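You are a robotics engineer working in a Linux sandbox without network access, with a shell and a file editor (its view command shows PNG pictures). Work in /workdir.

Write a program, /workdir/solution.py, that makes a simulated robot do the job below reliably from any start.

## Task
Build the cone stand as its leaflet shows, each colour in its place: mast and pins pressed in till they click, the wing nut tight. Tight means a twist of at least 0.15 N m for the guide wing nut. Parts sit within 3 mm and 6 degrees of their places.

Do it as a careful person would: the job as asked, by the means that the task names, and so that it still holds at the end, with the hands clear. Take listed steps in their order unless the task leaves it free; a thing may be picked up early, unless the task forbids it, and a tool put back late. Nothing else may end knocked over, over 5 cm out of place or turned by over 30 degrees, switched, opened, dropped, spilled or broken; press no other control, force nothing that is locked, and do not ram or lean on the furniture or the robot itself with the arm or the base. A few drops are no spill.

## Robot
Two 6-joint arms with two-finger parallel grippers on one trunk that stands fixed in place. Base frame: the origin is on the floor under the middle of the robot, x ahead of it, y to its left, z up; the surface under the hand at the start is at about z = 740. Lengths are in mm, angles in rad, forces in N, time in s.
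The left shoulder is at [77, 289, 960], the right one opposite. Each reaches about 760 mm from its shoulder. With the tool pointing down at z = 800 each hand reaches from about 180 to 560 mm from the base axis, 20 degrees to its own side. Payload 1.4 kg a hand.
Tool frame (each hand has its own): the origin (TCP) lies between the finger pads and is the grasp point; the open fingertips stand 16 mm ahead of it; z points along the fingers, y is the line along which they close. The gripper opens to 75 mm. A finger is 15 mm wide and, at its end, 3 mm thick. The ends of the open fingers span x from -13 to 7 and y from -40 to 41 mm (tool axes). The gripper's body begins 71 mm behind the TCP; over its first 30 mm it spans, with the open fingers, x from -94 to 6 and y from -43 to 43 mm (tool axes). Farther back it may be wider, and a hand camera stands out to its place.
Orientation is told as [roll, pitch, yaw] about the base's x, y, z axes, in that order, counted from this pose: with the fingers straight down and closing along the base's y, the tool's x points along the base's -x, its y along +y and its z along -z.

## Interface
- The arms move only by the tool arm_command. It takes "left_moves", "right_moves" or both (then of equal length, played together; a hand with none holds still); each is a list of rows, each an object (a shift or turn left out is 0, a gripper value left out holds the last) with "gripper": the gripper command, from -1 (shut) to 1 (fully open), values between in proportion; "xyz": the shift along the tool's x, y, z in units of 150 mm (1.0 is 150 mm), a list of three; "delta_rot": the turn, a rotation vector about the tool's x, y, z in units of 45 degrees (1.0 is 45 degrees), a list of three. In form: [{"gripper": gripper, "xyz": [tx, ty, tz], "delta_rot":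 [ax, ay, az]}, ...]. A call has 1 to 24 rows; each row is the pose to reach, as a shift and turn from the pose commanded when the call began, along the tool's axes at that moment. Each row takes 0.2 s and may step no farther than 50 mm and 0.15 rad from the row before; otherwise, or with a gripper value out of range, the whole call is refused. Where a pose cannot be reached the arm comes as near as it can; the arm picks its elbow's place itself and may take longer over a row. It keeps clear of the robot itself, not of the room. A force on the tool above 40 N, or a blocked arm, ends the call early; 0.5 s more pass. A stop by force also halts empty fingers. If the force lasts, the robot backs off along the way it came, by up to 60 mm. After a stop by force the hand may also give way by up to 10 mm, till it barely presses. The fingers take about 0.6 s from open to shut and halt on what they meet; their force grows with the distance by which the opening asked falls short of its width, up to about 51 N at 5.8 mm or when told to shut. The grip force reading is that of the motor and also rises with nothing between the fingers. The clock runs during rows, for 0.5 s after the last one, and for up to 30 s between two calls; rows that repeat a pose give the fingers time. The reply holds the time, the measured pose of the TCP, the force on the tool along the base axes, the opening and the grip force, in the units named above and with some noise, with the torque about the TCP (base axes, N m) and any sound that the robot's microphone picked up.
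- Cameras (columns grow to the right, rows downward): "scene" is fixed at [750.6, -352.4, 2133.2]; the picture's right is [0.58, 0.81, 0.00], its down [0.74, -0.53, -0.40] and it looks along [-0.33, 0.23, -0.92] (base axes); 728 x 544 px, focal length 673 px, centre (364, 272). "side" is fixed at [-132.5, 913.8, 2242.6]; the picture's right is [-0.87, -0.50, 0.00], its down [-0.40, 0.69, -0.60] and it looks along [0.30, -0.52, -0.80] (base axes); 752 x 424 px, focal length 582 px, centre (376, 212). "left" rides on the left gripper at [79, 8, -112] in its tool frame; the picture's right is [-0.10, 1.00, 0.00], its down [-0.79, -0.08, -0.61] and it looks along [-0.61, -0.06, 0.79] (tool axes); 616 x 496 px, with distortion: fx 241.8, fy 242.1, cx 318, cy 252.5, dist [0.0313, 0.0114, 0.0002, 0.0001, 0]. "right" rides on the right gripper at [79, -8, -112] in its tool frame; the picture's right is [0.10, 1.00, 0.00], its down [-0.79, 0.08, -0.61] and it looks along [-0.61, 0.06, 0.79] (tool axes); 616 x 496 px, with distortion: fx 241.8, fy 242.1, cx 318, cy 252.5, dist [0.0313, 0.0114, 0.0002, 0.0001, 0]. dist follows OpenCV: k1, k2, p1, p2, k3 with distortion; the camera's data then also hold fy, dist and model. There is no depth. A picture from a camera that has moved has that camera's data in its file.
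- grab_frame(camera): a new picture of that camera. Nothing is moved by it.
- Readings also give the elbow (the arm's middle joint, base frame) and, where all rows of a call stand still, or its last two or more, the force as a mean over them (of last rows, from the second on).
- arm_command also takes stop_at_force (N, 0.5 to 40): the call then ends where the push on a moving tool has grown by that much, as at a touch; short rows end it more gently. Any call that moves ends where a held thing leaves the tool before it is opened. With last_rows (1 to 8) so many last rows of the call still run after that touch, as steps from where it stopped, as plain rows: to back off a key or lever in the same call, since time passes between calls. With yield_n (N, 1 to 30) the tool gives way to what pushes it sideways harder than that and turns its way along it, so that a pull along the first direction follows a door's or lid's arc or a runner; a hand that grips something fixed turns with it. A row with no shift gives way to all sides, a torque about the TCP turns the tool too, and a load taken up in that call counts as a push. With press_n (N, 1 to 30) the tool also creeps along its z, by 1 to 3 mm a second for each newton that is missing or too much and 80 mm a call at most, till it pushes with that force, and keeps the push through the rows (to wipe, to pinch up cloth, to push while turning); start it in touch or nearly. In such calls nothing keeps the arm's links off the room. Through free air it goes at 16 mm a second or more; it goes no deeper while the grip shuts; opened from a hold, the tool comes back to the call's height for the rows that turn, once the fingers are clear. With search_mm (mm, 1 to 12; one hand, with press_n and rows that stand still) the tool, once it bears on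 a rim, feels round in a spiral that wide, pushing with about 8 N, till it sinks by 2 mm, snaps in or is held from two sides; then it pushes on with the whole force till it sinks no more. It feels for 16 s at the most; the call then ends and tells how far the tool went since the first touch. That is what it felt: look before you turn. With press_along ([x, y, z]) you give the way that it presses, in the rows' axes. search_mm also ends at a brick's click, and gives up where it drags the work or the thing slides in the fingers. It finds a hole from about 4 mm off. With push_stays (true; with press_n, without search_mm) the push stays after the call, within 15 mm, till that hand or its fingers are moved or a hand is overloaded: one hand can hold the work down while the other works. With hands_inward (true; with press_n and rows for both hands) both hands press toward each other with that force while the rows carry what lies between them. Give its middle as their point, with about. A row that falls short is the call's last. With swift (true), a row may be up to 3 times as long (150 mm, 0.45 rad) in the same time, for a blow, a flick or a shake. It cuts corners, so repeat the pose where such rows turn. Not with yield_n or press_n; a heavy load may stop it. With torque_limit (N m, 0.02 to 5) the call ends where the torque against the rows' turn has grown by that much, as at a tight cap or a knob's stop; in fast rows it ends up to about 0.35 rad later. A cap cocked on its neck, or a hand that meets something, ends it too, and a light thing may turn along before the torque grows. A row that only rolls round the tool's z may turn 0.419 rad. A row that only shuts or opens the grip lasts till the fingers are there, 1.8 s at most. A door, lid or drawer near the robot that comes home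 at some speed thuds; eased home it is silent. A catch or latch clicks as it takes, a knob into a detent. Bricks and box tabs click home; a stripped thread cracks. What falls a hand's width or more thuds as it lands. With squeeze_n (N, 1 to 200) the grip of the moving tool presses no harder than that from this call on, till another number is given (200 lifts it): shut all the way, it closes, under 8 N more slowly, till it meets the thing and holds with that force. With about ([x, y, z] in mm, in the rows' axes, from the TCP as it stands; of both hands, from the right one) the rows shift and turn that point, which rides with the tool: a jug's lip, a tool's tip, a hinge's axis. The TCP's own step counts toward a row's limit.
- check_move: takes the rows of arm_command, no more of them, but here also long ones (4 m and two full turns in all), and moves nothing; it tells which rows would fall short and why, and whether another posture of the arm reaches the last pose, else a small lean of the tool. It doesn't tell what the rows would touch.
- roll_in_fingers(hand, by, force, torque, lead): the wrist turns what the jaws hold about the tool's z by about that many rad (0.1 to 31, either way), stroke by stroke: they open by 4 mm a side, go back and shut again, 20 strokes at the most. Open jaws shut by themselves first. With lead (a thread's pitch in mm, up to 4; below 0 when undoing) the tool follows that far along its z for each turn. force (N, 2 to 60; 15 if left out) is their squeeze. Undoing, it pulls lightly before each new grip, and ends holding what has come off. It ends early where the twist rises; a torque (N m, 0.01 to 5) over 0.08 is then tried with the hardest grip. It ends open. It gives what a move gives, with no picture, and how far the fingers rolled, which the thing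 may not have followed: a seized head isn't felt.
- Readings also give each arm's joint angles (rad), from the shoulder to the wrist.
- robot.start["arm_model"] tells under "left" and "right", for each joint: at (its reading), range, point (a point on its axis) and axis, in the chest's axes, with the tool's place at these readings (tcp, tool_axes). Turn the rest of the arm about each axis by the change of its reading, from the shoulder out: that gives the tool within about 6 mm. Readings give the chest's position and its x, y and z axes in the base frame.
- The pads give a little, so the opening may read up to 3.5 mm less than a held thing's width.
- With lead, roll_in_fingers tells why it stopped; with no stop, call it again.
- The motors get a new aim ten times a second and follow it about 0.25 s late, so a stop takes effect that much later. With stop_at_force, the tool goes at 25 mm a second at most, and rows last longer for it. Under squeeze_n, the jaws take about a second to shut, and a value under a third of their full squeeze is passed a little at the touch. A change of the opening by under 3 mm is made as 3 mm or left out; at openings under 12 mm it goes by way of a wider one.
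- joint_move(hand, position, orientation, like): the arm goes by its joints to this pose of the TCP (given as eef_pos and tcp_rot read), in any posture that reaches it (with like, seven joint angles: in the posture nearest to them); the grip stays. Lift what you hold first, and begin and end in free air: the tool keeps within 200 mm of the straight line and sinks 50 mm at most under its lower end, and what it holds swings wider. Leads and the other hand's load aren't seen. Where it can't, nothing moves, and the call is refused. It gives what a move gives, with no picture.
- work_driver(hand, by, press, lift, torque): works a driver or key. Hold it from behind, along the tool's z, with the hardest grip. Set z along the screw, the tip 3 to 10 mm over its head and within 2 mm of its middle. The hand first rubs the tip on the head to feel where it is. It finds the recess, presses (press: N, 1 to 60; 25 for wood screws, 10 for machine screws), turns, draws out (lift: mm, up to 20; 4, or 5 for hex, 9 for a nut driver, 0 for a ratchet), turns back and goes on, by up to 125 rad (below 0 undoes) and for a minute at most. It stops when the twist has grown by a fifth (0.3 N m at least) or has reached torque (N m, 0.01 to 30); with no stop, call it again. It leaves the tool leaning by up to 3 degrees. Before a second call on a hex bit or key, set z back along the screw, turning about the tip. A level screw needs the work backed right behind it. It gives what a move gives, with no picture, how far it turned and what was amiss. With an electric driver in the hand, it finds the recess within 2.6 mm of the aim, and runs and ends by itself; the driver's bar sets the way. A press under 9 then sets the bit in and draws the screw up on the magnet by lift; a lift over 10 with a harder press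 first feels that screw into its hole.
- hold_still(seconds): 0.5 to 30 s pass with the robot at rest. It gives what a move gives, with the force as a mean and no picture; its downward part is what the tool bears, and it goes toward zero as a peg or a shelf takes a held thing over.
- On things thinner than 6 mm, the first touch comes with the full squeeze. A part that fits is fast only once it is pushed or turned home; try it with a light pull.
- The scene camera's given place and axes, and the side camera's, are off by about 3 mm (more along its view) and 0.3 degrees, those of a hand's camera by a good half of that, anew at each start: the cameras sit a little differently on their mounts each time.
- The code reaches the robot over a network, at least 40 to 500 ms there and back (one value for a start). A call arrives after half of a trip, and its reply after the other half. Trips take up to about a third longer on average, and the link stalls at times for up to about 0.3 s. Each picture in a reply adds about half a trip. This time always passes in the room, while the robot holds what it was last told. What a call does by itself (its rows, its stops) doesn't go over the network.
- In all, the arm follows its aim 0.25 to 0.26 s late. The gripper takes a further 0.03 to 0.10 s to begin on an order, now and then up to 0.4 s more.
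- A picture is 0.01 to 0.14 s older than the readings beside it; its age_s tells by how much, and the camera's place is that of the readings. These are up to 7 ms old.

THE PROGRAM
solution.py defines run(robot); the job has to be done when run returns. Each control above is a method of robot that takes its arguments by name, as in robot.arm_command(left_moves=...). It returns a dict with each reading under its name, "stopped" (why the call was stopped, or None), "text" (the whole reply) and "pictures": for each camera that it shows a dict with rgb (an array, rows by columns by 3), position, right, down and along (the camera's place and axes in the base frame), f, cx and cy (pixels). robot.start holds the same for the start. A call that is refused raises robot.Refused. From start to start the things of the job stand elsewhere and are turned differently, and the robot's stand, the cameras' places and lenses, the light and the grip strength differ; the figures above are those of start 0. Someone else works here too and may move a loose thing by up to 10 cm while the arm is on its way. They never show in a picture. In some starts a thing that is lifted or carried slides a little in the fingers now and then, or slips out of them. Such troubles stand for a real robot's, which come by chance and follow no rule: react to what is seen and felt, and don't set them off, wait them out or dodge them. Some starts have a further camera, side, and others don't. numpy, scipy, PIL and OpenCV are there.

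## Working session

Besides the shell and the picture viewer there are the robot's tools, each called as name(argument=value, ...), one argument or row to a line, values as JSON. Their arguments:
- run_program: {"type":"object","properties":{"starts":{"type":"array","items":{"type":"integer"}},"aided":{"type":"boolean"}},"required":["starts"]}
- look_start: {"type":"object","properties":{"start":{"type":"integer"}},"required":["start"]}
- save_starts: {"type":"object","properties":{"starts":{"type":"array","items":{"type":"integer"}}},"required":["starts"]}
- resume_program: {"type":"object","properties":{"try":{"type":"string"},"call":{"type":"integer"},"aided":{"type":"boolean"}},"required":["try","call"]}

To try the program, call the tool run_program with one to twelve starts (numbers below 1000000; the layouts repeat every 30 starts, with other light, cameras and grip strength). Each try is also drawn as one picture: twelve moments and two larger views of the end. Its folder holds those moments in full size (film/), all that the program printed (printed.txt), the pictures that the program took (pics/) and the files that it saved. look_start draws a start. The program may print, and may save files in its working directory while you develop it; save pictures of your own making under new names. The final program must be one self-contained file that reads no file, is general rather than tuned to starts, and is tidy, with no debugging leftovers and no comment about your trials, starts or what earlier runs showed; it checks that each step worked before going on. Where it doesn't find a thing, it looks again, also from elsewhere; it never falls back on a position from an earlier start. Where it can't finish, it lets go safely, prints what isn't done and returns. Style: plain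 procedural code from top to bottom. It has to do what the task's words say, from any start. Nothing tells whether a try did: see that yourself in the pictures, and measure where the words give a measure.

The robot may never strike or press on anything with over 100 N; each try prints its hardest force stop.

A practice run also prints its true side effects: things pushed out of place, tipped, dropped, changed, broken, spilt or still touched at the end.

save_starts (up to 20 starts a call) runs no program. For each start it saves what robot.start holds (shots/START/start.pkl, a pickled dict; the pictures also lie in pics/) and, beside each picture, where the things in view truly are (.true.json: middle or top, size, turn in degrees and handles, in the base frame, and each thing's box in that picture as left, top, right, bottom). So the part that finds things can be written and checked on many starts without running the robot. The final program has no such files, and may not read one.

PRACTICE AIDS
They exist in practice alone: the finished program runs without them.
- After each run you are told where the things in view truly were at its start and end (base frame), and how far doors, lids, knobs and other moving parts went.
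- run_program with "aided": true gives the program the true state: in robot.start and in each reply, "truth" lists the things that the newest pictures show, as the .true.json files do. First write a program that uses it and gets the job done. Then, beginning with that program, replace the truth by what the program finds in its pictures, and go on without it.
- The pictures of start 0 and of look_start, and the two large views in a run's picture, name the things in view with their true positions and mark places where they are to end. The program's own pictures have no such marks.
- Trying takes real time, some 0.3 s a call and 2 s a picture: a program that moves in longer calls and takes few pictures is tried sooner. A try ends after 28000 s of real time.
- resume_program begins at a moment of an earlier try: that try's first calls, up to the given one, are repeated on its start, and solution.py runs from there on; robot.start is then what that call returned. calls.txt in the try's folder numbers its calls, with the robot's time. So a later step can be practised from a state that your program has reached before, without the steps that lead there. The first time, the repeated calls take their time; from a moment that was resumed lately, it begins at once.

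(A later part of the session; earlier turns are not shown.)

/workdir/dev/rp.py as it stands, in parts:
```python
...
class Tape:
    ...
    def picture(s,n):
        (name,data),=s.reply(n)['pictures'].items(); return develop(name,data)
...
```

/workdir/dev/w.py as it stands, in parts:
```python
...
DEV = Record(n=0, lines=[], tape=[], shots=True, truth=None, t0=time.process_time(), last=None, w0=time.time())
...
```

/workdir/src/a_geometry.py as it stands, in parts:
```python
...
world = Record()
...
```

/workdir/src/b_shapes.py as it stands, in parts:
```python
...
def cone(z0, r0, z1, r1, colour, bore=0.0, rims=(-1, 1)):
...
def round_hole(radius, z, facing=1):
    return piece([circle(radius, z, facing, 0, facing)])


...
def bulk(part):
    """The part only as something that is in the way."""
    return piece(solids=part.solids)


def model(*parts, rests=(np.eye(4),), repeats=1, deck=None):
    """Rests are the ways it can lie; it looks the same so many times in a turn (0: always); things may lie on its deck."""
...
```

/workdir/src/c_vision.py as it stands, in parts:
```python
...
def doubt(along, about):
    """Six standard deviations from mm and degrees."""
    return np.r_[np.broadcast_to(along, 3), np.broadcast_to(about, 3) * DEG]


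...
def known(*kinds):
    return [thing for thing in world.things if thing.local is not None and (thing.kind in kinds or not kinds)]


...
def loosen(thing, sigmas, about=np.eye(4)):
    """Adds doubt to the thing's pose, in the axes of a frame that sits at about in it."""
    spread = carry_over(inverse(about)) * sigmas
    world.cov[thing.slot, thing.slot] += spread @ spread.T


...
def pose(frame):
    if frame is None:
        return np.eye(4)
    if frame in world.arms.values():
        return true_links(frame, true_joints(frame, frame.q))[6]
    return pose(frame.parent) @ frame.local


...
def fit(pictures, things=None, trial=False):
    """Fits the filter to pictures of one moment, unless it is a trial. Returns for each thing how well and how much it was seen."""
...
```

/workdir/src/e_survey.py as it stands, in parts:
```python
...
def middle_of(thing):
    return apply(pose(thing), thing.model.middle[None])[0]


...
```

View /tmp/a.png

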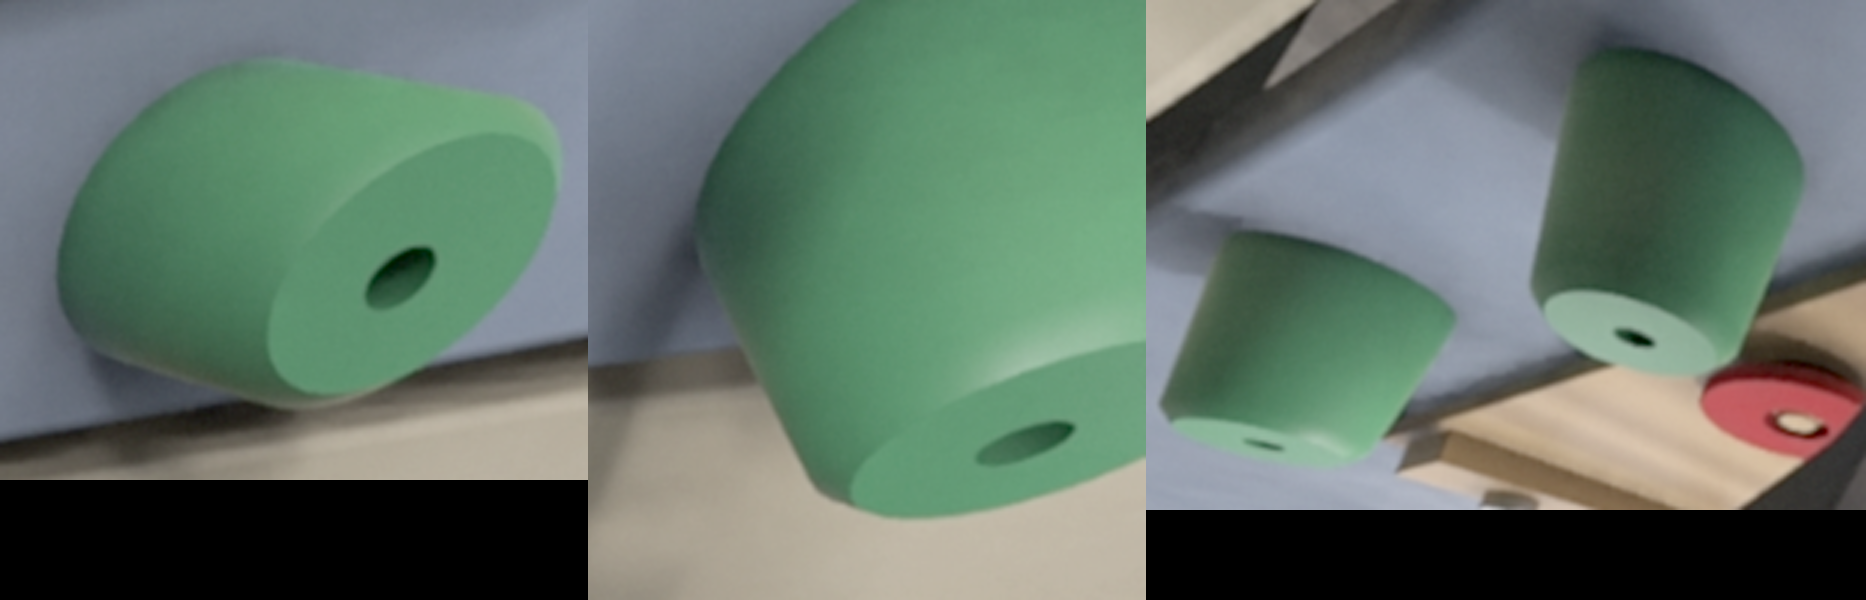

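```bash
cd /workdir; cat > dev/tune.py <<'E'
import sys; sys.path.insert(0,'/workdir/dev'); import rp, glob
DEV.shots=False
kind=sys.argv[1]
def holder(p): r0,r1,z1,r2,h=p; return model(cone(0,r0,z1,r1,'green',bore=3.4,rims=(-1,)),cone(z1,r1,50,r2,'green',bore=3.4,rims=(1,)),round_hole(h,50),round_hole(h,0,-1))
def spool2(p,c): z0,r0,z1,r1,r2,h=p; return model(cone(z0,r0,z1,r1,c,bore=16),cone(z1,r2+.3,115,r2,'cream',bore=13,rims=(1,)),round_hole(h,115),bulk(cone(0,27,10,27,'cream')))
def dish(p): R,zr,r,h=p; return model(round_hole(R,zr),cone(4,r,16,r,'cream',bore=3.2,rims=(1,)),round_hole(h,16),bulk(cone(0,36,4,39,'cream')))
make,p0,kinds={'holder':(lambda p,k:holder(p),[22.2,16.6,46,14,3.4],['holder']),'spool':(spool2,[10,31.3,107,21.6,14.7,12.3],['gold','blue']),'dish':(lambda p,k:dish(p),[43,9,8.7,3.2],['dish'])}[kind]
data=[]
for run in sorted(glob.glob('/workdir/runs/029_start*')):
    cks=sorted(glob.glob(run+'/ck_*'))
    if len(cks)<4: continue
    for n in range(6,40):
        t=ck(cks[0])
        try:
            if t.tape[n-1][0]!='grab_frame' or t.tape[n-1][1]['camera']=='scene': continue
        except IndexError: break
        p=t.picture(n)
        ths=[x for x in known(*kinds) if np.linalg.norm(middle_of(x)-p.pose[:3,3])<(200 if kind=='holder' else 270)]
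        if not ths: continue
        fit([p],[x for x in known() if x not in ths])
        p.maps={}; p.tints=None; p.sights=None
        for x in ths: loosen(x,doubt((1,1,.3),.3))
        if fit([p],ths,trial=True): data.append((dict(world.__dict__),p,ths))
print(len(data))
def score(p):
    ms={k:make(p,k) for k in kinds}; g=a=0
    for w,pic,ths in data:
        world.__dict__.update(w)
        for x in ths: x.model=ms[x.kind]
        for t,(q,n) in fit([pic],ths,trial=True).items():
            if t.kind!='finger': g+=q*n; a+=n
    return g/a
p=np.array(p0,float); best=score(p); print(p,best)
for step in (1,.5,.25,.12):
  for _ in range(2):
    for i in range(len(p)):
        for s in (1,-1):
            while True:
                q=p.copy(); q[i]+=s*step*(2 if p[i]>44 or (kind=='spool' and i==0) else 1); v=score(q)
                if v<=best: break
                p,best=q,v
  print(p,best,flush=True)
E
export OMP_NUM_THREADS=1; (timeout 500 python3 dev/tune.py holder > /tmp/h.txt 2>&1 &) ; timeout 500 python3 dev/tune.py spool; cat /tmp/h.txt; timeout 70 python3 dev/tune.py dish
```

```text
4
[ 10.   31.3 107.   21.6  14.7  12.3] 0.5724945828976135
[ 14.   32.3 111.   21.6  15.7  12.3] 0.680620217044991
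[ 14.   32.8 111.   21.6  15.7  12.3] 0.6808724004932779
[ 14.    32.8  111.    21.35  15.7   12.3 ] 0.6832305116637275
[ 14.    32.8  111.    21.35  15.7   12.3 ] 0.6832305116637275
15
[43.   9.   8.7  3.2] 0.8322686914841905
[44.   9.   8.7  3.2] 0.8394480572399914
[44.   9.5  8.7  3.2] 0.8419528751650851
[43.    9.75  8.45  3.2 ] 0.8472317086588856
[43.    9.51  8.33  3.2 ] 0.8480481891366752
```

```bash
cd /workdir; sleep 20; cat /tmp/h.txt; pgrep -f tune.py
```

```text
20
[22.2 16.6 46.  14.   3.4] 0.806797760812116
[22.2 17.6 46.  14.   3.4] 0.8259149086148301
[22.7 17.6 46.  14.   3.4] 0.8360771467866389
[22.7  17.6  45.5  14.25  3.4 ] 0.8392628935056253
[22.7  17.6  45.5  14.13  3.4 ] 0.8406638740831982
```

```bash
cd /workdir; cat dev/x6.py dev/x7.py dev/x8.py | head -70; grep -n "sink\|snap\|rel " runs/021_start0/log.txt runs/022_start0/log.txt | cut -c1-200 | head -50
```

```text
STIFFNESS=np.array([80,80,80,12,12,12.])
def push(arm,force,rows=6):
    target=arm.q+jacobian(arm.hand,arm.q)[:3].T@np.array(force)/1000/STIFFNESS
    r=command(arm,np.vstack([np.linspace(arm.q+arm.lead,target,rows+1)[1:],target,target]))
    tau=-jacobian(arm.hand,arm.q).T@np.r_[arm.force/1000,arm.moment]
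    log('PUSH',force,'lead',arm.lead/DEG,'tau',tau,'K',np.round(tau/(arm.lead+1e-9)),show(pose(arm.tool)))
    return r
def rel(name,seat,thing): log(name,'rel',show(inverse(seat_pose(seat))@pose(thing)))
def body(robot):
    arm=world.arms['left']; mast=arm.load
    seat=turned_seat(arm,Record(parent=world.base,local=shift(75,0,10)),spins(4),(20,))
    glide(arm,tool_over(arm,seat,25),4,touching=True); rel('in',seat,mast)
    press(arm,5,search_mm=5); rel('search',seat,mast); checkpoint('in')
    for f in (4,8,12,16,20,24,28,20,12,4,0):
        if push(arm,(0,0,-f),3)['stopped']: break
        rel('push',seat,mast)
    arm.load=None; attach(mast,world.base); set_grip(arm,30); glide(arm,pose(arm.tool)@shift(z=-30),7)
    put(mast,seat.local,doubt((.3,.3,4),.5),world.base)
    for k in range(2):
        p=look_at(arm,apply(pose(mast),np.array([[0,0,130.]]))[0],200,[p.direction] if k else []); home_in(mast,[p],doubt((1,1,5),.5)); review([p]); rel('seen',seat,mast); log(sig(mast,world.base))
def take(thing,seat):
    how=HANDLING[thing.kind]
    for i in range(3):
        hold,T=plan_carry(thing,seat_pose(seat)); log('PLAN',thing.kind,hold.arm.hand,hold.grip,'%.1f'%hold.cost,show(grasp_pose(thing,hold)),'direct' if np.allclose(T,seat_pose(seat)) else 'REGRASP')
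        try: pick_up(thing,hold); break
        except Trouble as e: log('TROUBLE',e)
    return hold.arm,turned_seat(hold.arm,seat,how.seats,(how.entry/2,how.entry+12))
def rel(name,seat,thing): log(name,'rel',show(inverse(seat_pose(seat))@pose(thing)),sig(thing,seat.parent))
def do(thing,seat,enough=3):
    arm,seat=take(thing,seat); hover(arm,seat,HANDLING[thing.kind].entry); checkpoint('above '+thing.kind)
    lower(arm,seat,enough)
    if thing.kind in('mast','pin'): log('CLICK',press_home(arm))
    let_go(arm,seat.parent); rel('left',seat,thing); loosen(thing,doubt((1,1,2),1)); review(photograph(arm.hand)); rel('seen',seat,thing); checkpoint(thing.kind)
def body(robot):
    mast,=known('mast'); put(mast,shift(75,0,11),doubt((.3,.3,1),.3),world.base)
    nut=[t for t in world.things if t.kind=='nut'][0]; nut.local=None
    do(known('guide')[0],Record(parent=mast,local=shift(z=MAST_LENGTH)))
    do(known('washer')[0],Record(parent=mast,local=shift(z=MAST_LENGTH+12)))
def rel(name,seat,thing): log(name,'rel',show(inverse(seat_pose(seat))@pose(thing)),sig(thing,seat.parent))
def get(thing,seat):
    how=HANDLING[thing.kind]; arm=take(thing,seat); return arm,turned_seat(arm,seat,how.seats,(how.entry/2,how.entry+12))
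def do(thing,seat,enough=3):
    arm,seat=get(thing,seat); hover(arm,seat,HANDLING[thing.kind].entry); checkpoint('above '+thing.kind)
    lower(arm,seat,enough)
    if thing.kind in('mast','pin'): log('CLICK',press_home(arm))
    let_go(arm,seat.parent); rel('left',seat,thing); loosen(thing,doubt((1,1,2),1)); review(photograph(arm.hand)); rel('seen',seat,thing); checkpoint(thing.kind)
def body(robot):
    mast,=known('mast'); nut,=known('nut')
    seat=Record(parent=mast,local=shift(z=MAST_LENGTH+14))
    arm,seat=get(nut,seat); hover(arm,seat,8); checkpoint('above nut')
    sink(arm,seat,(0,0),3); watch(arm); rel('watch',seat,nut)
    yaws=np.arange(-180,181,10); tools=seat_pose(seat)@turn(Z,yaws*DEG)@shift(z=5)@inverse(nut.local); log('range',yaws[reach_room(arm,tools)>0.02])
runs/021_start0/log.txt:2:[40] in rel [-0.2 -0.5 33.3] [-0.1 -0.4 -0.1]
runs/021_start0/log.txt:4:[41] search rel [ 6.  -1.4  5.3] [-0.5 -2.4 -0. ]
runs/021_start0/log.txt:8:[42] push rel [ 6.  -1.4  5.2] [-0.4 -2.5 -0.1]
runs/021_start0/log.txt:11:[43] push rel [ 5.7 -1.2  4.3] [-0.3 -2.4 -0.3]
runs/021_start0/log.txt:14:[44] push rel [ 4.7 -0.2  2.6] [ 0.2 -2.2 -0.4]
runs/021_start0/log.txt:17:[45] push rel [4.9 1.2 1.2] [ 0.7 -2.3 -0.5]
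runs/021_start0/log.txt:18:[46]     l 5  t 134.1 [476.9, -77.9, 873.6] F [1.9, 1.0, 18.9] M [0.27, 0.14, -0.07] w 9.6 51.5 heard: snap
runs/021_start0/log.txt:20:[46] push rel [ 4.3  1.9 -2. ] [ 1.9 -2.  -1.7]
runs/021_start0/log.txt:23:[47] push rel [ 4.3  2.8 -3. ] [ 2.4 -2.2 -2.1]
runs/021_start0/log.txt:26:[48] push rel [ 3.6  5.6 -8.8] [ 3.2 -2.  -2.6]
runs/021_start0/log.txt:29:[49] push rel [ 6.1  2.8 -3.4] [ 2.4 -2.8 -2.8]
runs/021_start0/log.txt:32:[50] push rel [ 7.5 -0.7  0. ] [ 1.5 -3.1 -3. ]
runs/021_start0/log.txt:35:[51] push rel [ 8.8 -2.2  2.3] [ 0.9 -3.4 -2.9]
runs/021_start0/log.txt:38:[52] push rel [ 9.8 -2.7  3.7] [ 0.5 -3.5 -2.8]
runs/021_start0/log.txt:45:[57] seen rel [ 1.  -0.4  1.6] [ 0.3  0.4 -0. ]
runs/021_start0/log.txt:50:[59] seen rel [  0.7   0.4 -10.3] [ 0.3  0.5 -0.1]
runs/022_start0/log.txt:22:[72] rel [ 0.5 -0.9 44.2] [ 0.1 -0.7  0.1] [1.37 0.52 1.07 0.22 0.36 0.33]
runs/022_start0/log.txt:28:[74] rel [-0.6 -0.3 28.9] [-0.3  0.4 -0.2] [1.29 0.39 1.05 0.19 0.35 0.32]
runs/022_start0/log.txt:34:[76]    sink [ 0.87  0.44 18.75] [ 0.1 -0.4  0. ]
runs/022_start0/log.txt:36:[77]    sink [1.35 0.38 8.81] [ 0.1 -0.2  0. ]
runs/022_start0/log.txt:38:[78]    sink [1.48 0.36 0.18] [ 0.2 -0.3  0. ]
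runs/022_start0/log.txt:41:[80]    sink [ 1.27  0.28 -0.82] [ 0.3 -0.6  0. ]
runs/022_start0/log.txt:45:[83] left rel [ 2.   0.7 -0.2] [ 0.5 -0.9  0.1] [1.24 0.62 1.21 0.22 0.37 0.33]
runs/022_start0/log.txt:47:[84] seen rel [1.6 1.1 0.1] [ 0.8 -4.4 -0.1] [0.93 0.29 1.05 0.25 0.37 0.34]
runs/022_start0/log.txt:68:[96] rel [ 1.2 -1.7 28.7] [ 0.2 -0.3  0.2] [1.16 0.3  0.92 0.71 0.91 1.  ]
runs/022_start0/log.txt:74:[98] rel [ 0.1 -1.6 16.5] [ 0.1 -0.3 -0.4] [1.12 0.26 0.89 0.7  0.93 1.01]
runs/022_start0/log.txt:85:[103]    sink [0.76 0.49 3.75] [ 0.4 -0.6 -0. ]
runs/022_start0/log.txt:88:[105]    sink [0.64 0.5  2.98] [ 0.6 -1.1 -0. ]
runs/022_start0/log.txt:92:[108] left rel [1.  0.5 3.2] [ 0.6 -1.2 -0. ] [1.15 0.51 1.03 0.7  0.93 1.02]
runs/022_start0/log.txt:94:[109] seen rel [0.6 0.6 0.3] [ 0.5 -2.  -0.1] [1.38 0.31 1.31 1.16 1.29 1.42]
```

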